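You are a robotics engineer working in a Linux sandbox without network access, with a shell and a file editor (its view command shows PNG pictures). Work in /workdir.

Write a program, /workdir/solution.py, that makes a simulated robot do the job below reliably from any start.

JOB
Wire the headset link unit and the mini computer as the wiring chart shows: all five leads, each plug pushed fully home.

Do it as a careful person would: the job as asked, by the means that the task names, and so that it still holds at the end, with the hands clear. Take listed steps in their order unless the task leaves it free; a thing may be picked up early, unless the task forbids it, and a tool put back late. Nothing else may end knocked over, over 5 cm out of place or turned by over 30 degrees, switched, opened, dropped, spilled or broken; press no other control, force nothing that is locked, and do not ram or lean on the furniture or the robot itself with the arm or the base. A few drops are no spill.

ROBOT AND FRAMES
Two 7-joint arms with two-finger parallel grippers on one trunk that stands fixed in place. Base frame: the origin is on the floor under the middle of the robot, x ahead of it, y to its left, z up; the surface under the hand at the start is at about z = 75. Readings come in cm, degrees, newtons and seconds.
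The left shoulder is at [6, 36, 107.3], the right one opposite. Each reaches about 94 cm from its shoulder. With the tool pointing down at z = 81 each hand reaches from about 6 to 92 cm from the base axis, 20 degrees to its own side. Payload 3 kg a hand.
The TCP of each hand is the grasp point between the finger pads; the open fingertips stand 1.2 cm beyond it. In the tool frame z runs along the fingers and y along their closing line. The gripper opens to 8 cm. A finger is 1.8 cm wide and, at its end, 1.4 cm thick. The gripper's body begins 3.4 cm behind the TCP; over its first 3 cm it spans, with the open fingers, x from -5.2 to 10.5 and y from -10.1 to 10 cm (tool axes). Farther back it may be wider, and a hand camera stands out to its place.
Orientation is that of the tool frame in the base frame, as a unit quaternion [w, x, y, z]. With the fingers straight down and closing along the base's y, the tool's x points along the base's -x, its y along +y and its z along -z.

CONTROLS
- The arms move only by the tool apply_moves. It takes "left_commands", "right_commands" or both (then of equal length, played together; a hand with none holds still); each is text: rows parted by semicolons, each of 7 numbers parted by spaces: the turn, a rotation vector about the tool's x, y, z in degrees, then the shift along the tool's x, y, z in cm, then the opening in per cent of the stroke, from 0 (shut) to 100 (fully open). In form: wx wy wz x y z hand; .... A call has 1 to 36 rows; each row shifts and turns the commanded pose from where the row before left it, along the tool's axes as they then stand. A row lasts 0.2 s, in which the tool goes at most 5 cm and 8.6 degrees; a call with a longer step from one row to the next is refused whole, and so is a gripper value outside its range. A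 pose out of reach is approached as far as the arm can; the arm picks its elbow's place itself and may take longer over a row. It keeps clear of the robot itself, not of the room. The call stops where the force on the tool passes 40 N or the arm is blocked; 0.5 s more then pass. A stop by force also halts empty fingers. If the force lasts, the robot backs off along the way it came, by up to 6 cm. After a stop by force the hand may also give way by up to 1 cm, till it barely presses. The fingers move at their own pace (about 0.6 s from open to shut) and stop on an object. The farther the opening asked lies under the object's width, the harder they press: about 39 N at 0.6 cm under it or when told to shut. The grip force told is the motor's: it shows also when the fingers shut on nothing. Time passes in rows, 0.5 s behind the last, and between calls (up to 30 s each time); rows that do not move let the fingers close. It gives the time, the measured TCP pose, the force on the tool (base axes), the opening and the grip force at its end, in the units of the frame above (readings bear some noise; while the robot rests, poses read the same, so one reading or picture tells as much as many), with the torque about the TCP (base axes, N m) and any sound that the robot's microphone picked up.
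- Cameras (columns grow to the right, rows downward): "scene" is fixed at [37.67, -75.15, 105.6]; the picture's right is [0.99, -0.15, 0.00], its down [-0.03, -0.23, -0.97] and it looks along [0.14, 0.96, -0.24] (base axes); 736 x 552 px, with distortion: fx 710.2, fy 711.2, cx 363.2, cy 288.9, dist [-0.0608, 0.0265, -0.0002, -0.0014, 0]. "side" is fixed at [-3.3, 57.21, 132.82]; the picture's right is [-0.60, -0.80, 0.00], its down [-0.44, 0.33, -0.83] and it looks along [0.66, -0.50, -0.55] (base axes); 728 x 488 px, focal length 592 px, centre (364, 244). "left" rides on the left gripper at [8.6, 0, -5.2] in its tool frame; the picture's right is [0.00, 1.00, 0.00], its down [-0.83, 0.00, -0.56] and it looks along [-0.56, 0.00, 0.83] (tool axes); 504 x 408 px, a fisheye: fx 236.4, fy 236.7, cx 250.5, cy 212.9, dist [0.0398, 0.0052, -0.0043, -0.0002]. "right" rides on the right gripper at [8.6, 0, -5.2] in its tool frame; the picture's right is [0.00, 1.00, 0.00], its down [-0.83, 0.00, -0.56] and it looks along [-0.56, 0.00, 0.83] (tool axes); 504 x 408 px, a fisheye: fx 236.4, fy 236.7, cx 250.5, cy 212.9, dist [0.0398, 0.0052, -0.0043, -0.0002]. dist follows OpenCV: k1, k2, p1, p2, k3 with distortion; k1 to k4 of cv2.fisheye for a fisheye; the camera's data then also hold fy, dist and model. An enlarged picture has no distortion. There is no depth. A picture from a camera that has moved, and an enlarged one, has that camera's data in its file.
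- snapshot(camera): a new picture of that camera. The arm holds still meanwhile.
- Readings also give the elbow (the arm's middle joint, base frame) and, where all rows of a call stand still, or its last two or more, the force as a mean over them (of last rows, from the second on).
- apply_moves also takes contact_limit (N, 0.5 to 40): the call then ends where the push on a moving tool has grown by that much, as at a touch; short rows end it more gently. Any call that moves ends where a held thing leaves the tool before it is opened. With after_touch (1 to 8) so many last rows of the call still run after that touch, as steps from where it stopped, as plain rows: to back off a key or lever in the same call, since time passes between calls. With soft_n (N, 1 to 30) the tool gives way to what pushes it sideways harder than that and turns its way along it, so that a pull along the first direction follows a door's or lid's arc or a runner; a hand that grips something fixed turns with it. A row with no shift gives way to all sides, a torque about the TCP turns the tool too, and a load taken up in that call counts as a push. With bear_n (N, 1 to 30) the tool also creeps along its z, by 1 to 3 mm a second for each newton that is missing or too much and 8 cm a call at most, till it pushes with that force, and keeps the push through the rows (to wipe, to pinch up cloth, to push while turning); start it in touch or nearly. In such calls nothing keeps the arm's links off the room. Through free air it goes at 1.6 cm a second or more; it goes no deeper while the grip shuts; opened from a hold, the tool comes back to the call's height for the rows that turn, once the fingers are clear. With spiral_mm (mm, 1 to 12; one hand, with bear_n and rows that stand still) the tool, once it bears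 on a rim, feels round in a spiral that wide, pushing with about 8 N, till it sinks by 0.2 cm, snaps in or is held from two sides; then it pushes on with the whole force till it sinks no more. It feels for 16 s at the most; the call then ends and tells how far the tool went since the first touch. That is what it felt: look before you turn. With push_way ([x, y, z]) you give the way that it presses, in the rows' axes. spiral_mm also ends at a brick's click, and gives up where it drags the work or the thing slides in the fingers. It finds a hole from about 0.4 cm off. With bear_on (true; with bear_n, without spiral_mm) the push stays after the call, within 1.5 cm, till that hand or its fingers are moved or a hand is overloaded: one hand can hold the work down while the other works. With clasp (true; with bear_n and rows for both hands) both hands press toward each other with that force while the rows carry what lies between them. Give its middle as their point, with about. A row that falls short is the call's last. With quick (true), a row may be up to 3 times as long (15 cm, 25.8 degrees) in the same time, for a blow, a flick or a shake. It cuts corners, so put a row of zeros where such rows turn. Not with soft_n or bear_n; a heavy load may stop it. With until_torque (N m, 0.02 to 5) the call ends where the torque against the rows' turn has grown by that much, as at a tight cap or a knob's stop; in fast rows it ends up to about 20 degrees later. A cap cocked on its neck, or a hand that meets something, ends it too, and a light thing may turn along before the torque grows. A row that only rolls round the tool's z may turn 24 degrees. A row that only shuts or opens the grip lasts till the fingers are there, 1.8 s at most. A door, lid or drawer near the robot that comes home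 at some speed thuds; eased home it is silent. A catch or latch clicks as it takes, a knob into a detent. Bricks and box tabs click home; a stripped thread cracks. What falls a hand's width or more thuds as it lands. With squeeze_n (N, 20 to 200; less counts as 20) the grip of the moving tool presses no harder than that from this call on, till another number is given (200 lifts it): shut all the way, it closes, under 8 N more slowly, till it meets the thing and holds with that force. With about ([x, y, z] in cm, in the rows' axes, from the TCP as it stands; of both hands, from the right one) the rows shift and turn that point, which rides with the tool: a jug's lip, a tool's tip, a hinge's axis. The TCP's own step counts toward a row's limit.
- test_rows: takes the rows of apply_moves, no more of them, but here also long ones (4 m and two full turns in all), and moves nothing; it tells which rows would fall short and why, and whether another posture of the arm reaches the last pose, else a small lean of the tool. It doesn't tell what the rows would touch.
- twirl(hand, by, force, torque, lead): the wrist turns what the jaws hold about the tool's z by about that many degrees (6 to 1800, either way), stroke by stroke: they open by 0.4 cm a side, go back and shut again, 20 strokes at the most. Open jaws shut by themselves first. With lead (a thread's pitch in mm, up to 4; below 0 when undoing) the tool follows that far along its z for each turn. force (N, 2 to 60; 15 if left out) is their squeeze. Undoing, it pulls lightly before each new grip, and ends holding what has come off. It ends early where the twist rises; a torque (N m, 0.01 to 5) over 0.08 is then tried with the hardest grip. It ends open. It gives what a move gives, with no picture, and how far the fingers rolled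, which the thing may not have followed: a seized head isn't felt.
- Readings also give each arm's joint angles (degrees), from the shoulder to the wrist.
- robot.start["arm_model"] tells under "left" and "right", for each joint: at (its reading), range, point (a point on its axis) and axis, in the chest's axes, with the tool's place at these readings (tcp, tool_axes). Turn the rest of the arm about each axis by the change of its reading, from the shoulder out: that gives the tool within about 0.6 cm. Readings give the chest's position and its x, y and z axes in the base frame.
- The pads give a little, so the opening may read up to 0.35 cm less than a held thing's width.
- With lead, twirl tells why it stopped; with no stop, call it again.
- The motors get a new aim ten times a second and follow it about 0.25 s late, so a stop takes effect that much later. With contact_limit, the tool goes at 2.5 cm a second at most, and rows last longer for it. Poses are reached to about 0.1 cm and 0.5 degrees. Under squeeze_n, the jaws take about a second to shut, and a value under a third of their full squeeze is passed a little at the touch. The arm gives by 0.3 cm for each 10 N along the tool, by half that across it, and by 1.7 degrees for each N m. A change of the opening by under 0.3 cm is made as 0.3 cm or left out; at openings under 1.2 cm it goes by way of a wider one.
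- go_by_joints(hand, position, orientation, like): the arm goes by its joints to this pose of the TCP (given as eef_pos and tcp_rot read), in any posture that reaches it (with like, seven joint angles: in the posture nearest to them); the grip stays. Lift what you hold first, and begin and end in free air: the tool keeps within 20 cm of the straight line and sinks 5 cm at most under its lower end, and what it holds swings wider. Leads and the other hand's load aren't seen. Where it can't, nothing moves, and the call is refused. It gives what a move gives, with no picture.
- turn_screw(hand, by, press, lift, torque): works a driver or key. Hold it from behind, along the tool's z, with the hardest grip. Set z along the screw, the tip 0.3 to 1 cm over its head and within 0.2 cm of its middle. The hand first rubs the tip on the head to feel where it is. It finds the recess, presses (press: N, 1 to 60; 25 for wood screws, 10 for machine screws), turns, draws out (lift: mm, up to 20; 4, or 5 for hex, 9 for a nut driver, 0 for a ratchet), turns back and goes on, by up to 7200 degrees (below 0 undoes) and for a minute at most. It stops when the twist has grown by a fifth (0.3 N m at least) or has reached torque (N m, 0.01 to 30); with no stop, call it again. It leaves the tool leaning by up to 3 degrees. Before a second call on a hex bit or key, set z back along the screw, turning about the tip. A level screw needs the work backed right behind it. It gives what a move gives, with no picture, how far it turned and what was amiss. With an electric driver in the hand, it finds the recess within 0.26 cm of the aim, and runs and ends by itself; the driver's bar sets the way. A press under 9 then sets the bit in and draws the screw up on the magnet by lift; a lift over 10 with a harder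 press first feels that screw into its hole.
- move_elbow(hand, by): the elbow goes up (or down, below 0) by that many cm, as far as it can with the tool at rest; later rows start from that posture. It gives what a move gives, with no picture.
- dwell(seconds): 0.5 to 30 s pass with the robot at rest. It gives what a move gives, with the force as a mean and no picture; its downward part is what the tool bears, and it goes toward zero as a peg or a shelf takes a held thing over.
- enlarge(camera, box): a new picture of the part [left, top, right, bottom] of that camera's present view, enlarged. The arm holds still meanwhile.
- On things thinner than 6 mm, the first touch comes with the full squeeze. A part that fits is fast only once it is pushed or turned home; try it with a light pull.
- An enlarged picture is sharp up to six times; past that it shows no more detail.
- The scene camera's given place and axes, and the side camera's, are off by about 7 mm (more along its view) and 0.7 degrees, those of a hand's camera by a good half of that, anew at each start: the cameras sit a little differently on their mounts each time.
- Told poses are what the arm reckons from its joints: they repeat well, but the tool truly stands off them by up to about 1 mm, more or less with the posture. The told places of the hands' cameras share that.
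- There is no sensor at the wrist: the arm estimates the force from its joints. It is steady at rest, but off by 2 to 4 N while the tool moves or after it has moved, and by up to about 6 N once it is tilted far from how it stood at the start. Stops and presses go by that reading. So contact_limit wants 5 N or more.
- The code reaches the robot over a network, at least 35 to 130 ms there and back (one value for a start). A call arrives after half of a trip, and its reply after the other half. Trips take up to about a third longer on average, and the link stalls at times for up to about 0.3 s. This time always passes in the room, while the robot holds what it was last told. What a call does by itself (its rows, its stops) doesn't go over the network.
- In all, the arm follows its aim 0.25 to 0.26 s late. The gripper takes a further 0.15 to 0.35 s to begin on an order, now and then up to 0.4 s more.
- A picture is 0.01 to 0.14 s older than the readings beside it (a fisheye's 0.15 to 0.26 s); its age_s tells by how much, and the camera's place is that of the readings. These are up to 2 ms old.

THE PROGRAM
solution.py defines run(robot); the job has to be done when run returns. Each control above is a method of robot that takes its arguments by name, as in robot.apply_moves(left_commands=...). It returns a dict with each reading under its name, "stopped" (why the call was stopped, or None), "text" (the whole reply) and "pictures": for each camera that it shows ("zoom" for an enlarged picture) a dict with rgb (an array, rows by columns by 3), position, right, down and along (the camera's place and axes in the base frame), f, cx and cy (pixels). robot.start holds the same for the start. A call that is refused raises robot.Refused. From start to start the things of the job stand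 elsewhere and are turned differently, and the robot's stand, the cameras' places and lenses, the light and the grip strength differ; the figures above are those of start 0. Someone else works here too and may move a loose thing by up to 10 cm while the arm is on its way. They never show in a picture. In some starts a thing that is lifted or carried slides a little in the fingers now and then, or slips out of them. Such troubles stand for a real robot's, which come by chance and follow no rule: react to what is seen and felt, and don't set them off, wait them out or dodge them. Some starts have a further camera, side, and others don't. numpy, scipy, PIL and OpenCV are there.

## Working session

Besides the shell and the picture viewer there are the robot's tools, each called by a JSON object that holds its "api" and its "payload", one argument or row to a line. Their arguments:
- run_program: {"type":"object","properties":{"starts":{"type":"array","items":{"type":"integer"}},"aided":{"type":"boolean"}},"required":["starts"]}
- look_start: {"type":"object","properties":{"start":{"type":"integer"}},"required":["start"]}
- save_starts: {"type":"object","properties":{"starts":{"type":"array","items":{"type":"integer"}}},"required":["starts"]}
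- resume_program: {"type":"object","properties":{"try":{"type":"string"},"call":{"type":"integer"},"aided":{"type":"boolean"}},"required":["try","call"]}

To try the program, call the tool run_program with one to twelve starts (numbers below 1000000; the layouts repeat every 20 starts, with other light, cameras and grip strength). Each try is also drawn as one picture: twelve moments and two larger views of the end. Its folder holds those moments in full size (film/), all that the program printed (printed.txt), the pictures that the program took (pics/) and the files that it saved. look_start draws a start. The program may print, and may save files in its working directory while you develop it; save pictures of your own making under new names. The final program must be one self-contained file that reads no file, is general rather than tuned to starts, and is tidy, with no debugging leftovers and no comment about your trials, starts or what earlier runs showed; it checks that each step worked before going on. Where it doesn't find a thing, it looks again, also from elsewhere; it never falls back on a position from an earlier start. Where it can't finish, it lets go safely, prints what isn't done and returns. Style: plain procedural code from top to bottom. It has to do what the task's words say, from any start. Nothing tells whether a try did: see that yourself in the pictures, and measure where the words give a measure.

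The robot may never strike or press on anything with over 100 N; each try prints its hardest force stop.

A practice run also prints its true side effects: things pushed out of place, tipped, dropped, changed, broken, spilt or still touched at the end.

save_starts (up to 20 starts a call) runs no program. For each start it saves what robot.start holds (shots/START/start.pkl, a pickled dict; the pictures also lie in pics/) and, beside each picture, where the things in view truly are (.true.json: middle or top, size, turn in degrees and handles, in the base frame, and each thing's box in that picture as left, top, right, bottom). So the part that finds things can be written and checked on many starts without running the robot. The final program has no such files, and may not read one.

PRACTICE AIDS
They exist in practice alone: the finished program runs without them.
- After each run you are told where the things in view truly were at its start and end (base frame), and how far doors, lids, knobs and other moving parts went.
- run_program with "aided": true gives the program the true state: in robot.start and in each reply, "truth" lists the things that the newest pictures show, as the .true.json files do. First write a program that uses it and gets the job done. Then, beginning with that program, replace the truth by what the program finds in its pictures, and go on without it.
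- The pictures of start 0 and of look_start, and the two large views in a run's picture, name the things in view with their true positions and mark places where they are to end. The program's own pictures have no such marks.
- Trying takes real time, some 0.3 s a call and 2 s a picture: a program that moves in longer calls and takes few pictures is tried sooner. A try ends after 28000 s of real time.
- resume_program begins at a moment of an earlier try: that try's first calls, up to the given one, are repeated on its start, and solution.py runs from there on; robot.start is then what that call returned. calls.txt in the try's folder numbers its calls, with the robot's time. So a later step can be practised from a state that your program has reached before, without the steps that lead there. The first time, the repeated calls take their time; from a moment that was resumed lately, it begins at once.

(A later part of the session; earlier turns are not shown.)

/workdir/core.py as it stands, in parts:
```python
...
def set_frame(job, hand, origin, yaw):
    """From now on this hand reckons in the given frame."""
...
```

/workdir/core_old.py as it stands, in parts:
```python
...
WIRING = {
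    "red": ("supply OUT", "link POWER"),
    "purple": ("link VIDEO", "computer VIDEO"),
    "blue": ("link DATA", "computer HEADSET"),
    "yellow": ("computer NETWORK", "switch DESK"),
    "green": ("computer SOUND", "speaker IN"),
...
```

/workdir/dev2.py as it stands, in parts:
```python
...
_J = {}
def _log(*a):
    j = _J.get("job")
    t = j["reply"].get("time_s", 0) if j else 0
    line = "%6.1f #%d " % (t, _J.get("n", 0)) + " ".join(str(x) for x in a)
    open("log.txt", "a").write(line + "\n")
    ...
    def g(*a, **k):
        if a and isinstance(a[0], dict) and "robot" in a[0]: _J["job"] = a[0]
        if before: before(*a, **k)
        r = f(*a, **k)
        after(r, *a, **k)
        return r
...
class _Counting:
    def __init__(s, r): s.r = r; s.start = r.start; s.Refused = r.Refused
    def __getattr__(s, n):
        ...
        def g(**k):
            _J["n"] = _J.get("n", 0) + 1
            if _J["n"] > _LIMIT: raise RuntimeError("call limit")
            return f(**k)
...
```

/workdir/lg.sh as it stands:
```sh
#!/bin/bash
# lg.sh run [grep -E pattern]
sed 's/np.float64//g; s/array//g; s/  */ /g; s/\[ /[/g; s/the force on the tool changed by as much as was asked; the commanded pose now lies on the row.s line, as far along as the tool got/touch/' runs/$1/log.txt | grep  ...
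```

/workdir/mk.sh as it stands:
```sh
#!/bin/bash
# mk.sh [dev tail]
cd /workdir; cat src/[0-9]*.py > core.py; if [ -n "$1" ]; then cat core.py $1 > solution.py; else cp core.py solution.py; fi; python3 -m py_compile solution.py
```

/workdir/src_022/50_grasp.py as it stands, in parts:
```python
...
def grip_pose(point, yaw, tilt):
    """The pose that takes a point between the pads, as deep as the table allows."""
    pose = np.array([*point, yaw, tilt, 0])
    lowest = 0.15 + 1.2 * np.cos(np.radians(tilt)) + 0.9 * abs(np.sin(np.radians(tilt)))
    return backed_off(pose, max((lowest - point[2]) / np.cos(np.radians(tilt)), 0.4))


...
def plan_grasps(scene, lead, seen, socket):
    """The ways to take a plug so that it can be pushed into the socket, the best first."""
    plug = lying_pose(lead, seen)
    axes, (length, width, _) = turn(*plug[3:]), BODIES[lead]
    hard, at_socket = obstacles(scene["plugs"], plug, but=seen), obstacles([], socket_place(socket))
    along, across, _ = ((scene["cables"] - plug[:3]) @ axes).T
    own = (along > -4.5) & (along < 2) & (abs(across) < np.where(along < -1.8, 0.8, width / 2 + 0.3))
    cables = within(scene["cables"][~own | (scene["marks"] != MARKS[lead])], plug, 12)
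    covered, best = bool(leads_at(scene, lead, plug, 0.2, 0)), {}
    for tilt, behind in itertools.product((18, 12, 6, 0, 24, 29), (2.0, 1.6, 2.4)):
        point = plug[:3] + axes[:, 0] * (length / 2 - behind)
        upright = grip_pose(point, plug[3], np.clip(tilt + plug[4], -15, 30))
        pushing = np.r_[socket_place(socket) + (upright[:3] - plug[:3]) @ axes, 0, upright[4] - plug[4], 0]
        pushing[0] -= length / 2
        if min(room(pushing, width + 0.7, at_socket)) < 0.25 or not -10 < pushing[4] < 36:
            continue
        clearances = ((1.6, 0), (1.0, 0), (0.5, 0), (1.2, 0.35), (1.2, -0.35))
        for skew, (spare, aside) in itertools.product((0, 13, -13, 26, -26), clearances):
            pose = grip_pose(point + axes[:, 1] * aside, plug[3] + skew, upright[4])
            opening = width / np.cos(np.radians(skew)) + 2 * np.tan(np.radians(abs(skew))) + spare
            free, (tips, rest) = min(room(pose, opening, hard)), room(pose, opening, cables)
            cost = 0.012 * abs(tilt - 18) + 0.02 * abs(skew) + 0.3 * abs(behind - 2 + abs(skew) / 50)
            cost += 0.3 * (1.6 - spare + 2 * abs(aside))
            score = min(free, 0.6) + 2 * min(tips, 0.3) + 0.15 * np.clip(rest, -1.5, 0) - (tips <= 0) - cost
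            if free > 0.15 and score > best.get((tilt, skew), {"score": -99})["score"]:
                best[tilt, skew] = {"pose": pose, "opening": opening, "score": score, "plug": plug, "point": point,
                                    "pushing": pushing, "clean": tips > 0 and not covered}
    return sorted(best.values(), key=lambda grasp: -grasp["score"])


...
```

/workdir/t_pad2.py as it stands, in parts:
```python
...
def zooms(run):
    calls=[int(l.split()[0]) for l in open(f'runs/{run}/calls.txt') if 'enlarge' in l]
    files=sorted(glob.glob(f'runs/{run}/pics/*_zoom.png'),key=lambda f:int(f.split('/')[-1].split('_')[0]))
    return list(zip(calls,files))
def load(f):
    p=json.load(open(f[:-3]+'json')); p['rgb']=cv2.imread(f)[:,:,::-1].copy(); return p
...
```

```bash
cd /workdir && python3 - <<'E'
p='src/50_grasp.py'; s=open(p).read()
old='''    """The pose that takes a point between the pads, as deep as the table allows."""
'''
new='''    """The pose that takes a point between the pads, as deep as the table allows; the more tilted, the less deep."""
'''
assert old in s; s=s.replace(old,new)
old='''np.cos(np.radians(tilt)), 0.4))
'''
new='''np.cos(np.radians(tilt)), tilt / 27, 0.4))
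'''
assert old in s; s=s.replace(old,new)
open(p,'w').write(s)
E
./mk.sh dev2.py; cat > t_sp.py <<'E'
from showfit import *
import core_old, collections
cnt=collections.Counter()
for run in sorted(glob.glob('runs/02[23]_*')):
    sv=sorted(glob.glob(run+'/survey*.pkl')); done=set()
    for f in sv[::-1]:
        S=pickle.load(open(f,'rb'))['scene']
        for lead in WIRING:
            for sock,plug in S['sitting'][lead].items():
                if sock in done or len(S['sitting'][lead])<2: continue
                done.add(sock); g=plan_grasps(S,lead,plug,sock)
                cnt[sock,bool(g)]+=1
                if not g or sock=='speaker IN': print(run[9:],sock,plug[:3],len(g),g and (g[0]['pose'],round(g[0]['score'],2)))
print(cnt)
E
time python3 t_sp.py
```

```text
start219 speaker IN [ -1.25 -31.34   4.24] 1 (array([ -2.67, -31.35,   5.18,   0.39,  29.05,   0.  ]), np.float64(-2.06))
start256 speaker IN [ -1.46 -31.31   4.21] 3 (array([ -2.88, -31.32,   5.15,   0.28,  29.06,   0.  ]), np.float64(0.75))
start301 speaker IN [ -1.3  -31.35   4.22] 1 (array([ -2.73, -31.37,   5.16,   0.71,  29.05,   0.  ]), np.float64(-2.94))
start304 speaker IN [ -1.38 -31.37   4.21] 3 (array([ -2.8 , -31.36,   5.15,  -0.32,  29.06,   0.  ]), np.float64(-2.82))
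start305 speaker IN [ -1.24 -31.38   4.23] 1 (array([ -2.67, -31.39,   5.17,   0.51,  29.04,   0.  ]), np.float64(-2.96))
start307 speaker IN [ -1.39 -31.27   4.2 ] 2 (array([ -2.81, -31.28,   5.14,   0.36,  29.05,   0.  ]), np.float64(0.69))
start308 speaker IN [ -1.36 -31.33   4.23] 3 (array([ -2.78, -31.35,   5.17,   0.59,  29.08,   0.  ]), np.float64(0.65))
start310 speaker IN [ -1.3  -31.29   4.2 ] 1 (array([ -2.72, -31.29,   5.14,  -0.05,  29.07,   0.  ]), np.float64(0.63))
start313 speaker IN [ -1.31 -31.3    4.22] 1 (array([ -2.73, -31.31,   5.16,   0.36,  29.07,   0.  ]), np.float64(-2.72))
start319 speaker IN [ -1.34 -31.37   4.22] 2 (array([ -2.76, -31.38,   5.16,   0.31,  29.07,   0.  ]), np.float64(-2.86))
start320 speaker IN [ -1.42 -31.36   4.21] 3 (array([ -2.83, -31.6 ,   5.15, -12.61,  29.06,   0.  ]), np.float64(-0.75))
start322 speaker IN [ -1.38 -31.32   4.22] 3 (array([ -2.8 , -31.34,   5.16,   0.48,  29.07,   0.  ]), np.float64(-1.42))
start323 speaker IN [ -1.24 -31.32   4.21] 1 (array([ -2.67, -31.33,   5.15,   0.38,  29.07,   0.  ]), np.float64(-2.65))
start326 speaker IN [ -1.38 -31.33   4.21] 3 (array([ -2.78, -31.21,   5.15, -13.08,  29.06,   0.  ]), np.float64(-0.23))
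start329 speaker IN [ -1.36 -31.41   4.23] 3 (array([ -2.79, -31.4 ,   5.17,  -0.18,  29.06,   0.  ]), np.float64(-2.88))
start331 speaker IN [ -1.39 -31.38   4.23] 3 (array([ -2.81, -31.38,   5.17,   0.01,  29.06,   0.  ]), np.float64(-2.39))
start332 speaker IN [ -1.36 -31.35   4.22] 3 (array([ -2.79, -31.36,   5.16,   0.15,  29.06,   0.  ]), np.float64(-1.38))
start334 speaker IN [ -1.4  -31.33   4.21] 3 (array([ -2.82, -31.33,   5.15,   0.2 ,  29.04,   0.  ]), np.float64(0.7))
start335 speaker IN [ -1.24 -31.36   4.22] 1 (array([ -2.67, -31.36,   5.16,   0.09,  29.08,   0.  ]), np.float64(-2.37))
start337 speaker IN [ -1.42 -31.29   4.21] 3 (array([ -2.85, -31.3 ,   5.14,   0.33,  29.03,   0.  ]), np.float64(0.72))
start338 speaker IN [ -1.3  -31.32   4.22] 1 (array([ -2.72, -31.33,   5.16,   0.33,  29.02,   0.  ]), np.float64(-1.28))
start339 speaker IN [ -1.42 -31.39   4.21] 3 (array([ -2.84, -31.4 ,   5.15,   0.41,  29.03,   0.  ]), np.float64(-2.27))
Counter({('computer NETWORK', True): 22, ('switch DESK', True): 22, ('computer SOUND', True): 22, ('speaker IN', True): 22, ('link VIDEO', True): 22, ('computer VIDEO', True): 22, ('link DATA', True): 22, ('computer HEADSET', True): 22, ('supply OUT', True): 22, ('link POWER', True): 22})
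real	0m22.714s
user	0m22.293s
sys	0m0.131s
```

```bash
cd /workdir && tail -3 runs/023_start322/calls.txt | cut -c1-150; sed 's/s.start = r.start;/s.start = {**r.dwell(seconds=0.5), "pictures": {h: r.snapshot(camera=h)["pictures"][h] for h in SIDES}};/' dev2.py > dev4.py; cat >> dev4.py <<'E'
E
sed -i 's/^def _log/_OFF = 0\ndef _log/' dev4.py; ./mk.sh dev4.py; grep -n "s.start" solution.py
```

```text
542 744.0 s apply_moves
543 744.1 s enlarge
544 747.2 s apply_moves
179:        clear = backed_off(start, (8 - start[2]) / np.cos(np.radians(start[4])))
887:    height = 7.5 if abs(start[3]) < 40 else 11.5
888:    lifted = backed_off(start, max(height - start[2], 0) / np.cos(np.radians(start[4])))
1248:    def __init__(s, r): s.r = r; s.start = {**r.dwell(seconds=0.5), "pictures": {h: r.snapshot(camera=h)["pictures"][h] for h in SIDES}}; s.Refused = r.Refused
```

{"api": "resume_program", "payload": {
  "try": "023_start322",
  "call": 544
}}

```text
start 322: the program ran to its end; ended at 823 s after 84 calls; force stops 0; side effects: none; picture: runs/024_start322/film.png
truly, at the start (base frame, cm): red lead middle [39.0, 30.4, 75.3]; red plug middle [49.7, 33.9, 75.6], turned -88.0 degrees; red plug middle [50.0, 27.7, 75.6], turned -88.0 degrees; purple lead middle [45.8, 13.5, 75.3]; purple plug middle [53.4, 21.5, 75.6], turned -62.0 degrees; purple plug middle [56.8, 16.2, 75.6], turned -60.0 degrees; blue lead middle [38.0, 8.5, 75.4]; blue plug middle [48.1, 13.5, 75.6], turned -78.0 degrees; blue plug middle [49.1, 7.5, 75.5], turned -81.0 degrees; yellow lead middle [40.2, -9.8, 75.3]; yellow plug middle [49.4, -3.1, 75.7], turned -70.0 degrees; yellow plug middle [51.5, -9.0, 75.7], turned -70.0 degrees; green lead middle [33.6, -19.1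, 75.2]; green plug middle [45.0, -17.7, 75.6], turned -98.0 degrees; green plug middle [44.1, -23.8, 75.6], turned -98.0 degrees; wiring chart middle [81.4, 7.3, 92.8], turned -87.0 degrees
truly, at the end (base frame, cm): red lead middle [49.4, 32.1, 77.3]; red plug middle [60.0, 36.5, 79.2], turned -90.0 degrees; red plug middle [60.0, 27.6, 79.2], turned -90.0 degrees; purple lead middle [49.6, 17.2, 77.2]; purple plug middle [59.9, 23.0, 79.2], turned -90.0 degrees; purple plug middle [59.9, 11.5, 79.2], turned -90.0 degrees; blue lead middle [49.5, 12.6, 77.4]; blue plug middle [59.9, 18.4, 79.2], turned -89.0 degrees; blue plug middle [59.9, 7.1, 79.2], turned -90.0 degrees; yellow lead middle [49.6, -7.4, 77.1]; yellow plug middle [60.1, -1.7, 79.2], turned -90.0 degrees; yellow plug middle [60.1, -13.0, 79.2], turned -90.0 degrees; green lead middle [50.4, -15.9, 77.5]; green plug middle [60.2, -6.1, 79.2], turned -90.0 degrees; green plug middle [60.2, -25.8, 79.2], turned -90.0 degrees; sorter panel middle [56.0, -42.7, 81.1], turned 0.0 degrees
The left hand's camera can't make out the sockets.
Not done: red lead to supply OUT, red lead to link POWER, purple lead to link VIDEO, purple lead to computer VIDEO, blue lead to link DATA, blue lead to computer HEADSET, yellow lead to computer NETWORK, yellow lead to switch DESK, green lead to computer SOUND, green lead to speaker IN
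```

```bash
cd /workdir && cat >> dev4.py <<'E'
def calibrate(job, hand):
    o, m = {"left": ([61.38, 5.47, 75.04], [-0.02, -0.2, 1.2, -0.35, -0.04, 0.47]), "right": ([61.42, 5.56, 75.01], [-0.32, -0.21, 0.01, -0.4, -0.12, 0.26])}[hand]
    set_frame(job, hand, o, 0); job["mount"][hand] = np.array(m); job["opening"][hand] = 5.0
    return True
E
./mk.sh dev4.py
```

```text
(no output)
```

{"api": "resume_program", "payload": {
  "try": "023_start322",
  "call": 544
}}

```text
start 322: the program ran to its end; ended at 1169 s after 294 calls; force stops 0; side effects: none; picture: runs/025_start322/film.png
truly, at the start (base frame, cm): red lead middle [39.0, 30.4, 75.3]; red plug middle [49.7, 33.9, 75.6], turned -88.0 degrees; red plug middle [50.0, 27.7, 75.6], turned -88.0 degrees; purple lead middle [45.8, 13.5, 75.3]; purple plug middle [53.4, 21.5, 75.6], turned -62.0 degrees; purple plug middle [56.8, 16.2, 75.6], turned -60.0 degrees; blue lead middle [38.0, 8.5, 75.4]; blue plug middle [48.1, 13.5, 75.6], turned -78.0 degrees; blue plug middle [49.1, 7.5, 75.5], turned -81.0 degrees; yellow lead middle [40.2, -9.8, 75.3]; yellow plug middle [49.4, -3.1, 75.7], turned -70.0 degrees; yellow plug middle [51.5, -9.0, 75.7], turned -70.0 degrees; green lead middle [33.6, -19.1, 75.2]; green plug middle [45.0, -17.7, 75.6], turned -98.0 degrees; green plug middle [44.1, -23.8, 75.6], turned -98.0 degrees; wiring chart middle [81.4, 7.3, 92.8], turned -87.0 degrees
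truly, at the end (base frame, cm): red lead middle [49.4, 32.1, 77.2]; red plug middle [60.0, 36.5, 79.2], turned -90.0 degrees; red plug middle [60.0, 27.6, 79.2], turned -90.0 degrees; purple lead middle [49.6, 17.2, 77.2]; purple plug middle [59.9, 23.0, 79.2], turned -90.0 degrees; purple plug middle [59.9, 11.5, 79.2], turned -90.0 degrees; blue lead middle [49.5, 12.7, 77.4]; blue plug middle [59.9, 18.4, 79.2], turned -90.0 degrees; blue plug middle [59.9, 7.1, 79.2], turned -90.0 degrees; yellow lead middle [49.6, -7.3, 77.1]; yellow plug middle [60.1, -1.7, 79.2], turned -90.0 degrees; yellow plug middle [60.1, -13.0, 79.2], turned -90.0 degrees; green lead middle [50.3, -15.8, 77.5]; green plug middle [60.2, -6.1, 79.2], turned -90.0 degrees; green plug middle [60.2, -25.8, 79.2], turned -91.0 degrees; sorter panel middle [56.0, -42.7, 81.1], turned 0.0 degrees
All five leads are plugged home.
```

```bash
cd /workdir && ./lg.sh 025_start322 'plan|take|push|STOP|inspect|DRAG|HEARD|END' 130
```

```text
 786.2 #30 plan supply OUT (([-2.1, 31. , 4.9, -0.2, 18. , 0. ]), (2.9), (1.2), True)
 797.0 #36 take True [0.04 -0.01 -0.01] 1.23 1.3 -46 35 36 131 -82 14 61
 801.1 #41 push 0.01:7 0.01:17 0.00:23 0.00:34 F [-10. 2. 0.] -48 35 38 131 -82 15 60
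 823.0 #53 plan link POWER (([-2.3, 22. , 5. , 0.1, 24. , 0. ]), (2.9), (1.08), True)
 833.7 #59 take True [-0. 0.04 -0.02] 1.23 1.3 -117 -40 137 129 100 13 -64
 837.8 #64 push 0.01:10 0.01:16 0.01:23 0.00:33 F [-12. -0. 0.] -117 -40 137 129 99 14 -64
 861.3 #80 plan link VIDEO (([-2.3, 17.4, 5. , 0.4, 24. , 0. ]), (3.7), (0.95), True)
 872.3 #86 take True [0. 0.04 0. ] 1.99 2.1 -134 -33 161 128 87 -2 -55
 876.4 #91 push 0.01:4 0.01:15 0.00:24 0.00:29 F [-14. 3. 0.] -125 -36 151 128 89 3 -55
 892.7 #101 plan computer VIDEO (([-2.2, 5.9, 5.1, -0.1, 24.1, 0. ]), (2.6), (0.75), True)
 903.4 #107 take True [0.02 0.01 -0.01] 1.99 2.1 -115 -39 150 126 61 2 -16
 907.4 #112 push 0.00:7 0.01:15 0.00:21 0.01:31 F [-12. 4. 1.] -114 -39 149 126 60 3 -16
 934.1 #130 plan link DATA (([-2.1, 12.8, 4.8, 0.3, 18. , 0. ]), (3.4), (1.0), True)
 944.1 #136 take True [-0.08 0.01 -0.1 ] 1.71 1.8 -104 -46 132 126 78 21 -33
 946.5 #139 push 0.02:18 0.00:27 F [-3. 2. 1.] -104 -46 132 126 78 21 -33
 962.3 #149 plan computer HEADSET (([-1.9, 1.6, 4.7, -0.1, 12.1, 0. ]), (3.4), (0.66), True)
 972.0 #155 take True [0.06 0.03 -0.01] 1.71 1.8 -100 -51 131 116 61 31 -8
 976.1 #160 push 0.00:7 0.00:11 0.01:22 0.01:29 F [-12. 2. 2.] -99 -51 130 115 61 32 -8
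1003.9 #178 plan computer SOUND (([-2.3, -11.6, 4.8, -0.2, 18. , 0. ]), (2.2), (0.99), True)
1013.6 #184 take True [0.01 -0.06 0.05] 1.12 1.2 -96 -52 131 117 67 24 -10
1017.8 #189 push 0.00:7 0.00:16 0.00:23 0.01:30 F [-13. -3. 2.] -96 -52 130 117 67 25 -10
1034.3 #199 plan speaker IN (([-2.8, -31.6, 5.2, -12.8, 29.1, 0. ]), (2.9), (-0.65), True)
1045.2 #205 take True [-0.02 0.38 -0. ] 1.23 1.2 -140 -32 160 141 22 -16 14
1049.2 #210 push 0.00:5 0.00:14 0.01:20 0.00:28 F [-13. 4. 3.] -140 -32 159 141 22 -16 14
1075.8 #228 plan computer NETWORK (([-2.3, -7.2, 5. , 0.3, 24. , 0. ]), (3.2), (1.05), True)
1086.1 #234 take True [0. -0.06 -0.05] 1.5 1.6 -85 -64 122 113 79 28 -9
1089.3 #238 push 0.00:8 0.00:14 0.00:24 F [-11. -6. 2.] -85 -64 122 113 79 29 -9
1106.2 #248 plan switch DESK (([-2.2, -18.5, 4.8, -0.3, 18. , 0. ]), (3.2), (-2.31), False)
1116.9 #254 take True [-0.06 -0.03 0.04] 1.5 1.6 -96 -52 127 122 77 26 -24
1120.9 #259 push 0.01:8 0.00:17 0.00:24 0.00:34 F [-10. -4. 3.] -96 -52 127 122 77 27 -24
1144.2 #271 inspect supply OUT [-0.04 0.06]
1146.0 #273 inspect link POWER [-0.05 0.04]
1147.7 #275 inspect link VIDEO [-0.08 0.06]
1149.7 #277 inspect computer VIDEO [-0.06 -0.23]
1151.5 #279 inspect link DATA [-0.1 0.51]
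1153.5 #281 inspect computer HEADSET [-0.03 -0.14]
1160.3 #284 inspect computer NETWORK [0.09 0.04]
1162.3 #286 inspect switch DESK [0.12 0.02]
1164.1 #288 inspect computer SOUND [0.07 0.33]
1166.5 #290 inspect speaker IN [0.03 -1.29]
1169.0 #291 END real 383
```

```bash
cd /workdir && python3 - <<'E'
p='src/50_grasp.py'; s=open(p).read()
old='''    """The ways to take a plug so that it can be pushed into the socket, the best first."""
'''
new='''    """The ways to take a plug so that it can be pushed into the socket, the best first.

    A loose plug may be taken askew or off centre, since it settles between the pads; one in its socket may not.
    """
'''
assert old in s; s=s.replace(old,new)
old='''        for skew, (spare, aside) in itertools.product((0, 13, -13, 26, -26), clearances):
'''
new=old+'''            if (skew or aside) and socket in scene["sitting"][lead]:
                continue
'''
assert old in s; s=s.replace(old,new)
open(p,'w').write(s)
E
./mk.sh; python3 t_sp.py | tail -1; awk 'length>120' solution.py; python3 -m pyflakes solution.py 2>&1 | head; python3 - <<'E'
import ast,re
s=open('/workdir/solution.py').read(); t=ast.parse(s)
names=[n.name for n in t.body if isinstance(n,ast.FunctionDef)]+[x.id for n in t.body if isinstance(n,ast.Assign) for tt in n.targets for x in ast.walk(tt) if isinstance(x,ast.Name)]
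print('unused:',[n for n in names if len(re.findall(r'\b'+n+r'\b',s))<2], 'lines',s.count('\n'))
print([l for l in s.split('\n') if re.search(r'\bopen\(|pickle|truth|_log|print\(',l)])
E
cp -r src src_final1; md5sum solution.py
```

```text
Counter({('computer NETWORK', True): 22, ('switch DESK', True): 22, ('computer SOUND', True): 22, ('speaker IN', True): 22, ('link VIDEO', True): 22, ('computer VIDEO', True): 22, ('link DATA', True): 22, ('computer HEADSET', True): 22, ('supply OUT', True): 22, ('link POWER', True): 22})
python3.13: No module named pyflakes
unused: ['run'] lines 1229
['            print(f"The {hand} hand\'s camera can\'t make out the sockets.")', '            print(f"The robot refused a step: {refusal}")', '        print("The devices were not found.")', '    print("Not done: " + ", ".join(missing) if missing else "All five leads are plugged home.")']
b1af6114ed9a04f5f09d778e82435c29  solution.py
```

{"api": "run_program", "payload": {
  "starts": [400,501,602,703,804,905,1006,1107,1208,1309]
}}

```text
start 400: the program ran to its end; ended at 591 s after 417 calls; force stops 0; side effects: none; picture: runs/026_start400/film.png
truly, at the start (base frame, cm): red lead middle [38.8, 37.4, 75.2]; red plug middle [49.9, 38.6, 75.6], turned -100.0 degrees; red plug middle [48.9, 32.5, 75.6], turned -100.0 degrees; purple lead middle [44.6, 17.9, 75.4]; purple plug middle [53.6, 24.7, 75.6], turned -67.0 degrees; purple plug middle [55.7, 18.9, 75.6], turned -69.0 degrees; blue lead middle [48.5, 13.5, 75.3]; blue plug middle [59.6, 12.8, 75.5], turned -109.0 degrees; blue plug middle [57.6, 6.9, 75.5], turned -109.0 degrees; yellow lead middle [38.1, -1.4, 75.4]; yellow plug middle [49.4, 0.2, 75.7], turned -94.0 degrees; yellow plug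 middle [48.7, -5.7, 75.7], turned -98.0 degrees; green lead middle [41.8, -9.4, 75.3]; green plug middle [52.7, -12.7, 75.6], turned -121.0 degrees; green plug middle [49.6, -18.0, 75.6], turned -123.0 degrees; sorter panel middle [61.0, -42.6, 81.1], turned 0.0 degrees
truly, at the end (base frame, cm): red lead middle [54.4, 32.0, 77.2]; red plug middle [65.0, 36.5, 79.2], turned -90.0 degrees; red plug middle [65.0, 27.6, 79.2], turned -90.0 degrees; purple lead middle [54.5, 17.2, 77.3]; purple plug middle [64.9, 23.0, 79.2], turned -90.0 degrees; purple plug middle [64.9, 11.5, 79.2], turned -90.0 degrees; blue lead middle [54.6, 12.7, 77.2]; blue plug middle [64.9, 18.4, 79.2], turned -90.0 degrees; blue plug middle [64.9, 7.1, 79.2], turned -90.0 degrees; yellow lead middle [54.5, -7.3, 77.2]; yellow plug middle [65.1, -1.7, 79.2], turned -90.0 degrees; yellow plug middle [65.1, -13.0, 79.2], turned -90.0 degrees; green lead middle [55.5, -15.9, 77.2]; green plug middle [65.2, -6.1, 79.2], turned -90.0 degrees; green plug middle [65.2, -25.8, 79.2], turned -90.0 degrees; sorter panel middle [61.0, -42.6, 81.1], turned 0.0 degrees
All five leads are plugged home.

start 501: the program ran to its end; ended at 621 s after 452 calls; force stops 0; side effects: none; picture: runs/026_start501/film.png
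truly, at the start (base frame, cm): red lead middle [49.7, 19.6, 75.3]; red plug middle [59.0, 25.8, 75.6], turned -73.0 degrees; red plug middle [60.9, 19.9, 75.6], turned -73.0 degrees; purple lead middle [44.5, 9.9, 75.3]; purple plug middle [54.7, 14.6, 75.6], turned -81.0 degrees; purple plug middle [55.6, 8.5, 75.6], turned -81.0 degrees; blue lead middle [50.9, -7.9, 75.3]; blue plug middle [58.7, 0.2, 75.5], turned -60.0 degrees; blue plug middle [61.8, -5.1, 75.5], turned -60.0 degrees; yellow lead middle [53.0, -19.5, 75.3]; yellow plug middle [60.4, -11.5, 75.7], turned -60.0 degrees; yellow plug middle [63.5, -16.9, 75.7], turned -60.0 degrees; green lead middle [35.4, -19.3, 75.1]; green plug middle [46.3, -15.9, 75.6], turned -89.0 degrees; green plug middle [46.5, -22.1, 75.6], turned -89.0 degrees; sorter panel middle [61.0, -52.6, 81.1], turned 0.0 degrees
truly, at the end (base frame, cm): red lead middle [54.4, 22.0, 77.2]; red plug middle [65.0, 26.5, 79.2], turned -90.0 degrees; red plug middle [65.0, 17.6, 79.2], turned -90.0 degrees; purple lead middle [54.5, 7.3, 77.3]; purple plug middle [64.9, 13.0, 79.2], turned -90.0 degrees; purple plug middle [64.9, 1.5, 79.2], turned -90.0 degrees; blue lead middle [54.6, 2.9, 77.2]; blue plug middle [64.9, 8.4, 79.2], turned -90.0 degrees; blue plug middle [64.9, -2.9, 79.2], turned -90.0 degrees; yellow lead middle [55.0, -17.3, 77.0]; yellow plug middle [65.1, -11.7, 79.2], turned -90.0 degrees; yellow plug middle [65.2, -23.0, 79.2], turned -90.0 degrees; green lead middle [55.4, -25.9, 77.4]; green plug middle [65.2, -16.1, 79.2], turned -90.0 degrees; green plug middle [65.2, -35.8, 79.2], turned -90.0 degrees; sorter panel middle [61.0, -52.6, 81.1], turned 0.0 degrees
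All five leads are plugged home.

start 602: the program ran to its end; ended at 632 s after 445 calls; force stops 0; side effects: none; picture: runs/026_start602/film.png
truly, at the start (base frame, cm): red lead middle [39.0, 30.4, 75.3]; red plug middle [49.7, 33.9, 75.6], turned -88.0 degrees; red plug middle [49.9, 27.7, 75.6], turned -88.0 degrees; purple lead middle [45.7, 13.6, 75.3]; purple plug middle [53.4, 21.5, 75.6], turned -62.0 degrees; purple plug middle [56.8, 16.3, 75.6], turned -60.0 degrees; blue lead middle [38.0, 8.6, 75.4]; blue plug middle [48.1, 13.5, 75.6], turned -78.0 degrees; blue plug middle [49.1, 7.5, 75.5], turned -81.0 degrees; yellow lead middle [40.2, -9.8, 75.3]; yellow plug middle [49.4, -3.1, 75.7], turned -70.0 degrees; yellow plug middle [51.5, -8.9, 75.7], turned -70.0 degrees; green lead middle [33.6, -19.1, 75.2]; green plug middle [45.0, -17.6, 75.6], turned -98.0 degrees; green plug middle [44.1, -23.8, 75.6], turned -98.0 degrees; wiring chart middle [81.4, 7.3, 92.8], turned -87.0 degrees
truly, at the end (base frame, cm): red lead middle [49.4, 32.1, 77.2]; red plug middle [60.0, 36.5, 79.2], turned -90.0 degrees; red plug middle [60.0, 27.6, 79.2], turned -90.0 degrees; purple lead middle [49.6, 17.2, 77.2]; purple plug middle [59.9, 23.0, 79.2], turned -90.0 degrees; purple plug middle [59.9, 11.5, 79.2], turned -90.0 degrees; blue lead middle [49.5, 12.7, 77.4]; blue plug middle [59.9, 18.4, 79.2], turned -90.0 degrees; blue plug middle [59.9, 7.1, 79.2], turned -90.0 degrees; yellow lead middle [49.5, -7.3, 77.1]; yellow plug middle [60.1, -1.7, 79.2], turned -90.0 degrees; yellow plug middle [60.1, -13.0, 79.2], turned -90.0 degrees; green lead middle [50.4, -15.9, 77.5]; green plug middle [60.2, -6.1, 79.2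], turned -90.0 degrees; green plug middle [60.2, -25.8, 79.2], turned -90.0 degrees; sorter panel middle [56.0, -42.6, 81.1], turned 0.0 degrees
All five leads are plugged home.

start 703: the program ran to its end; ended at 682 s after 513 calls; force stops 0; side effects: none; picture: runs/026_start703/film.png
truly, at the start (base frame, cm): red lead middle [42.6, 27.5, 75.3]; red plug middle [53.8, 29.0, 75.6], turned -98.0 degrees; red plug middle [52.9, 22.8, 75.6], turned -98.0 degrees; purple lead middle [38.2, 11.9, 75.3]; purple plug middle [49.3, 13.9, 75.6], turned -96.0 degrees; purple plug middle [48.7, 7.7, 75.6], turned -96.0 degrees; blue lead middle [44.6, -10.9, 75.9]; blue plug middle [55.7, -10.1, 75.5], turned -103.0 degrees; blue plug middle [54.3, -16.2, 75.5], turned -103.0 degrees; yellow lead middle [34.1, -7.0, 75.3]; yellow plug middle [45.4, -8.6, 75.7], turned -114.0 degrees; yellow plug middle [42.9, -14.2, 75.7], turned -114.0 degrees; green lead middle [32.2, -22.7, 75.2]; green plug middle [43.7, -22.0, 75.6], turned -102.0 degrees; green plug middle [42.4, -28.0, 75.6], turned -102.0 degrees; sorter panel middle [56.0, -52.6, 81.1], turned 0.0 degrees
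truly, at the end (base frame, cm): red lead middle [49.4, 22.0, 77.2]; red plug middle [60.0, 26.5, 79.2], turned -90.0 degrees; red plug middle [60.0, 17.6, 79.2], turned -90.0 degrees; purple lead middle [49.6, 7.2, 77.2]; purple plug middle [59.9, 13.0, 79.2], turned -90.0 degrees; purple plug middle [59.9, 1.5, 79.2], turned -90.0 degrees; blue lead middle [49.6, 2.7, 77.7]; blue plug middle [59.9, 8.4, 79.2], turned -90.0 degrees; blue plug middle [60.0, -2.9, 79.2], turned -90.0 degrees; yellow lead middle [49.6, -17.4, 77.2]; yellow plug middle [60.2, -11.7, 79.2], turned -90.0 degrees; yellow plug middle [60.2, -23.0, 79.2], turned -90.0 degrees; green lead middle [50.5, -25.9, 77.2]; green plug middle [60.2, -16.1, 79.2], turned -90.0 degrees; green plug middle [60.2, -35.8, 79.2], turned -90.0 degrees; sorter panel middle [56.0, -52.6, 81.1], turned 0.0 degrees
All five leads are plugged home.

start 804: the program ran to its end; ended at 670 s after 465 calls; force stops 0; side effects: none; picture: runs/026_start804/film.png
truly, at the start (base frame, cm): red lead middle [28.8, 31.2, 75.2]; red plug middle [39.4, 35.1, 75.6], turned -86.0 degrees; red plug middle [39.8, 28.9, 75.6], turned -86.0 degrees; purple lead middle [34.1, 21.8, 75.4]; purple plug middle [45.7, 23.9, 75.6], turned -87.0 degrees; purple plug middle [44.1, 19.1, 75.6], turned -86.0 degrees; blue lead middle [37.0, 14.1, 75.3]; blue plug middle [48.0, 11.7, 75.5], turned -114.0 degrees; blue plug middle [45.0, 6.4, 75.5], turned -120.0 degrees; yellow lead middle [38.5, -13.8, 75.3]; yellow plug middle [47.5, -6.8, 75.7], turned -68.0 degrees; yellow plug middle [49.8, -12.6, 75.7], turned -68.0 degrees; green lead middle [27.0, -15.4, 75.2]; green plug middle [38.4, -13.6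, 75.7], turned -94.0 degrees; green plug middle [37.5, -19.5, 75.6], turned -96.0 degrees; wiring chart middle [76.1, 4.9, 92.8], turned -82.0 degrees
truly, at the end (base frame, cm): red lead middle [44.4, 32.2, 77.2]; red plug middle [55.0, 36.5, 79.2], turned -90.0 degrees; red plug middle [55.0, 27.6, 79.2], turned -90.0 degrees; purple lead middle [44.6, 17.5, 77.2]; purple plug middle [54.9, 23.0, 79.2], turned -90.0 degrees; purple plug middle [54.9, 11.5, 79.2], turned -90.0 degrees; blue lead middle [44.5, 12.6, 77.3]; blue plug middle [54.9, 18.4, 79.2], turned -90.0 degrees; blue plug middle [54.9, 7.1, 79.2], turned -90.0 degrees; yellow lead middle [44.5, -7.8, 77.1]; yellow plug middle [55.1, -1.8, 79.2], turned -88.0 degrees; yellow plug middle [55.1, -13.0, 79.2], turned -90.0 degrees; green lead middle [45.5, -16.1, 77.5]; green plug middle [55.2, -6.1, 79.2], turned -90.0 degrees; green plug middle [55.2, -25.8, 79.2], turned -90.0 degrees; sorter panel middle [51.0, -42.6, 81.1], turned 0.0 degrees
All five leads are plugged home.

start 905: the program ran to its end; ended at 762 s after 550 calls; force stops 0; side effects: none; picture: runs/026_start905/film.png
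truly, at the start (base frame, cm): red lead middle [28.6, 19.4, 75.2]; red plug middle [35.3, 28.4, 75.6], turned -53.0 degrees; red plug middle [39.1, 23.5, 75.6], turned -53.0 degrees; purple lead middle [38.9, 14.3, 75.4]; purple plug middle [49.0, 19.2, 75.6], turned -77.0 degrees; purple plug middle [50.0, 13.7, 75.6], turned -79.0 degrees; blue lead middle [39.7, 7.5, 75.4]; blue plug middle [50.9, 6.4, 75.5], turned -111.0 degrees; blue plug middle [48.5, 0.6, 75.5], turned -112.0 degrees; yellow lead middle [32.9, -3.2, 75.3]; yellow plug middle [44.2, -5.2, 75.7], turned -116.0 degrees; yellow plug middle [41.5, -10.8, 75.7], turned -116.0 degrees; green lead middle [33.5, -30.2, 75.3]; green plug middle [41.5, -21.9, 75.6], turned -60.0 degrees; green plug middle [44.6, -27.3, 75.6], turned -60.0 degrees; wiring chart middle [77.0, 10.9, 92.8], turned -98.0 degrees
truly, at the end (base frame, cm): red lead middle [44.4, 27.2, 77.2]; red plug middle [55.0, 31.5, 79.2], turned -90.0 degrees; red plug middle [55.0, 22.6, 79.2], turned -90.0 degrees; purple lead middle [44.5, 12.3, 77.3]; purple plug middle [54.9, 18.0, 79.2], turned -90.0 degrees; purple plug middle [54.9, 6.5, 79.2], turned -90.0 degrees; blue lead middle [44.6, 7.8, 77.2]; blue plug middle [54.9, 13.4, 79.2], turned -90.0 degrees; blue plug middle [54.9, 2.1, 79.2], turned -90.0 degrees; yellow lead middle [44.6, -12.4, 77.1]; yellow plug middle [55.1, -6.7, 79.2], turned -90.0 degrees; yellow plug middle [55.1, -18.0, 79.2], turned -90.0 degrees; green lead middle [45.3, -20.9, 77.5]; green plug middle [55.2, -11.1, 79.2], turned -90.0 degrees; green plug middle [55.2, -30.8, 79.2], turned -90.0 degrees; sorter panel middle [51.0, -47.7, 81.1], turned 0.0 degrees
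All five leads are plugged home.

start 1006: the program ran to its end; ended at 537 s after 406 calls; force stops 0; side effects: none; picture: runs/026_start1006/film.png
truly, at the start (base frame, cm): red lead middle [39.8, 19.8, 75.3]; red plug middle [51.1, 20.1, 75.6], turned -105.0 degrees; red plug middle [49.5, 14.1, 75.6], turned -105.0 degrees; purple lead middle [25.1, 2.3, 75.1]; purple plug middle [33.6, 9.6, 75.6], turned -65.0 degrees; purple plug middle [36.2, 4.0, 75.6], turned -65.0 degrees; blue lead middle [39.7, -9.0, 75.2]; blue plug middle [48.3, -8.7, 75.5], turned -74.0 degrees; blue plug middle [50.0, -14.6, 75.5], turned -74.0 degrees; yellow lead middle [28.7, -8.6, 75.3]; yellow plug middle [39.5, -12.1, 75.7], turned -124.0 degrees; yellow plug middle [36.1, -17.3, 75.7], turned -124.0 degrees; green lead middle [36.5, -27.6, 75.3]; green plug middle [47.8, -25.6, 75.6], turned -96.0 degrees; green plug middle [47.2, -31.8, 75.6], turned -96.0 degrees; wiring chart middle [76.6, -2.0, 92.8], turned -95.0 degrees
truly, at the end (base frame, cm): red lead middle [44.4, 22.1, 77.2]; red plug middle [55.0, 26.5, 79.2], turned -90.0 degrees; red plug middle [55.0, 17.6, 79.2], turned -90.0 degrees; purple lead middle [44.6, 7.3, 77.1]; purple plug middle [54.9, 13.0, 79.2], turned -90.0 degrees; purple plug middle [54.9, 1.5, 79.2], turned -90.0 degrees; blue lead middle [45.6, 6.2, 77.8]; blue plug middle [54.9, 8.4, 79.2], turned -90.0 degrees; blue plug middle [54.9, -2.9, 79.2], turned -90.0 degrees; yellow lead middle [44.6, -17.4, 77.2]; yellow plug middle [55.2, -11.7, 79.2], turned -90.0 degrees; yellow plug middle [55.2, -23.0, 79.2], turned -90.0 degrees; green lead middle [45.5, -25.9, 77.2]; green plug middle [55.2, -16.1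, 79.2], turned -90.0 degrees; green plug middle [55.2, -35.8, 79.2], turned -90.0 degrees; sorter panel middle [51.0, -52.6, 81.1], turned 0.0 degrees
All five leads are plugged home.

start 1107: the program ran to its end; ended at 706 s after 507 calls; force stops 0; side effects: none; picture: runs/026_start1107/film.png
truly, at the start (base frame, cm): red lead middle [43.3, 21.6, 75.3]; red plug middle [52.7, 27.8, 75.6], turned -72.0 degrees; red plug middle [54.6, 21.9, 75.6], turned -72.0 degrees; purple lead middle [39.6, 2.5, 75.2]; purple plug middle [50.7, 4.1, 75.6], turned -98.0 degrees; purple plug middle [49.9, -2.1, 75.6], turned -98.0 degrees; blue lead middle [48.5, -1.6, 75.3]; blue plug middle [58.1, 4.8, 75.5], turned -80.0 degrees; blue plug middle [59.2, -1.3, 75.5], turned -80.0 degrees; yellow lead middle [50.3, -18.3, 75.3]; yellow plug middle [58.7, -10.6, 75.7], turned -64.0 degrees; yellow plug middle [61.5, -16.1, 75.7], turned -65.0 degrees; green lead middle [46.3, -26.6, 75.4]; green plug middle [57.5, -25.8, 75.6], turned -97.0 degrees; green plug middle [57.0, -28.0, 75.6], turned -86.0 degrees; sorter panel middle [61.0, -52.6, 81.1], turned 0.0 degrees
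truly, at the end (base frame, cm): red lead middle [54.4, 22.0, 77.2]; red plug middle [65.0, 26.5, 79.2], turned -90.0 degrees; red plug middle [65.0, 17.6, 79.2], turned -90.0 degrees; purple lead middle [54.6, 7.2, 77.2]; purple plug middle [64.9, 13.0, 79.2], turned -90.0 degrees; purple plug middle [64.9, 1.5, 79.2], turned -90.0 degrees; blue lead middle [54.6, 1.9, 77.4]; blue plug middle [64.9, 8.4, 79.2], turned -90.0 degrees; blue plug middle [64.9, -2.9, 79.3], turned -91.0 degrees; yellow lead middle [54.5, -17.3, 77.2]; yellow plug middle [65.2, -11.7, 79.2], turned -90.0 degrees; yellow plug middle [65.2, -23.0, 79.2], turned -90.0 degrees; green lead middle [55.3, -25.9, 77.6]; green plug middle [65.2, -16.1, 79.2], turned -90.0 degrees; green plug middle [65.2, -35.8, 79.2], turned -90.0 degrees; sorter panel middle [61.0, -52.6, 81.1], turned 0.0 degrees
All five leads are plugged home.

start 1208: the program ran to its end; ended at 575 s after 422 calls; force stops 0; side effects: none; picture: runs/026_start1208/film.png
truly, at the start (base frame, cm): red lead middle [54.3, 35.1, 75.3]; red plug middle [65.4, 33.2, 75.6], turned -116.0 degrees; red plug middle [62.7, 27.6, 75.6], turned -116.0 degrees; purple lead middle [54.8, 9.6, 75.3]; purple plug middle [62.6, 17.6, 75.6], turned -57.0 degrees; purple plug middle [64.9, 13.5, 75.6], turned -55.0 degrees; blue lead middle [56.3, 3.6, 75.4]; blue plug middle [66.9, 7.6, 75.5], turned -85.0 degrees; blue plug middle [67.2, 1.4, 75.5], turned -87.0 degrees; yellow lead middle [49.7, -11.3, 75.3]; yellow plug middle [60.9, -9.1, 75.7], turned -94.0 degrees; yellow plug middle [60.4, -15.3, 75.7], turned -94.0 degrees; green lead middle [50.7, -27.7, 75.3]; green plug middle [58.8, -19.6,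 75.6], turned -61.0 degrees; green plug middle [61.8, -25.1, 75.6], turned -61.0 degrees; sorter panel middle [66.0, -47.6, 81.1], turned 0.0 degrees
truly, at the end (base frame, cm): red lead middle [59.4, 27.0, 77.3]; red plug middle [69.9, 31.5, 79.2], turned -90.0 degrees; red plug middle [69.9, 22.6, 79.3], turned -90.0 degrees; purple lead middle [59.5, 12.4, 77.3]; purple plug middle [69.9, 18.0, 79.2], turned -90.0 degrees; purple plug middle [69.9, 6.5, 79.2], turned -90.0 degrees; blue lead middle [59.6, 7.7, 77.2]; blue plug middle [69.9, 13.4, 79.2], turned -90.0 degrees; blue plug middle [69.9, 2.1, 79.2], turned -90.0 degrees; yellow lead middle [59.6, -12.3, 77.1]; yellow plug middle [70.1, -6.7, 79.2], turned -90.0 degrees; yellow plug middle [70.2, -18.0, 79.2], turned -90.0 degrees; green lead middle [60.4, -20.9, 77.5]; green plug middle [70.2, -11.1, 79.2], turned -90.0 degrees; green plug middle [70.2, -30.8, 79.2], turned -90.0 degrees; sorter panel middle [66.0, -47.6, 81.1], turned 0.0 degrees
All five leads are plugged home.

start 1309: the program ran to its end; ended at 555 s after 416 calls; force stops 0; side effects: none; picture: runs/026_start1309/film.png
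truly, at the start (base frame, cm): red lead middle [34.9, 25.1, 75.3]; red plug middle [46.1, 26.1, 75.6], turned -101.0 degrees; red plug middle [44.9, 20.0, 75.6], turned -101.0 degrees; purple lead middle [42.1, 7.1, 75.3]; purple plug middle [51.3, 13.6, 75.6], turned -71.0 degrees; purple plug middle [53.3, 7.8, 75.6], turned -71.0 degrees; blue lead middle [41.3, -7.4, 75.3]; blue plug middle [50.1, -0.4, 75.5], turned -68.0 degrees; blue plug middle [52.5, -6.1, 75.5], turned -68.0 degrees; yellow lead middle [37.6, -19.5, 75.4]; yellow plug middle [48.1, -14.1, 75.7], turned -76.0 degrees; yellow plug middle [48.5, -20.0, 75.8], turned -75.0 degrees; green lead middle [40.4, -25.3, 75.4]; green plug middle [51.8, -25.3, 75.6], turned -105.0 degrees; green plug middle [50.3, -31.1, 75.6], turned -107.0 degrees; wiring chart middle [83.1, -0.9, 92.8], turned -84.0 degrees
truly, at the end (base frame, cm): red lead middle [49.4, 22.0, 77.2]; red plug middle [60.0, 26.5, 79.2], turned -90.0 degrees; red plug middle [60.0, 17.6, 79.2], turned -90.0 degrees; purple lead middle [49.6, 7.2, 77.2]; purple plug middle [59.9, 13.0, 79.2], turned -90.0 degrees; purple plug middle [59.9, 1.5, 79.2], turned -90.0 degrees; blue lead middle [49.5, 2.8, 77.4]; blue plug middle [59.9, 8.4, 79.2], turned -90.0 degrees; blue plug middle [59.9, -2.9, 79.2], turned -90.0 degrees; yellow lead middle [49.6, -17.3, 77.1]; yellow plug middle [60.1, -11.7, 79.2], turned -90.0 degrees; yellow plug middle [60.2, -23.0, 79.2], turned -90.0 degrees; green lead middle [50.4, -25.9, 77.5]; green plug middle [60.2, -16.1, 79.2], turned -90.0 degrees; green plug middle [60.2, -35.8, 79.2], turned -90.0 degrees; sorter panel middle [56.0, -52.6, 81.1], turned 0.0 degrees
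All five leads are plugged home.
```

```bash
cd /workdir && cat > t_end.py <<'E'
import sys,glob,cv2,numpy as np
rows=[]
for run in sys.argv[1:]:
    f=sorted(glob.glob(f'runs/{run}/pics/*_zoom.png'),key=lambda f:int(f.split('/')[-1].split('_')[0]))[-10:]
    ims=[cv2.imread(x)[::-1,::-1] for x in f]
    ims=[cv2.resize(np.clip(i[int(.08*len(i)):int(.8*len(i)),int(.25*i.shape[1]):int(.75*i.shape[1])]*1.5,0,255).astype(np.uint8),(170,245),interpolation=cv2.INTER_AREA) for i in ims]
    r=np.hstack(ims); cv2.putText(r,run[9:],(3,238),0,0.6,(0,255,255),2); rows.append(r)
cv2.imwrite('v/a.png',np.vstack(rows))
E
python3 t_end.py 026_start804 026_start1107 026_start1208 026_start905; ls runs/026_start804; tail -3 runs/026_start804/calls.txt; ls runs/026_start804/film
```

```text
calls.txt
film
film.png
pics
printed.txt
solution.py
463 667.3 s apply_moves
464 667.4 s enlarge
465 670.0 s apply_moves
00_0s.png
01_21s.png
02_56s.png
03_81s.png
04_119s.png
05_157s.png
06_221s.png
07_278s.png
08_384s.png
09_475s.png
10_617s.png
11_670s.png
```

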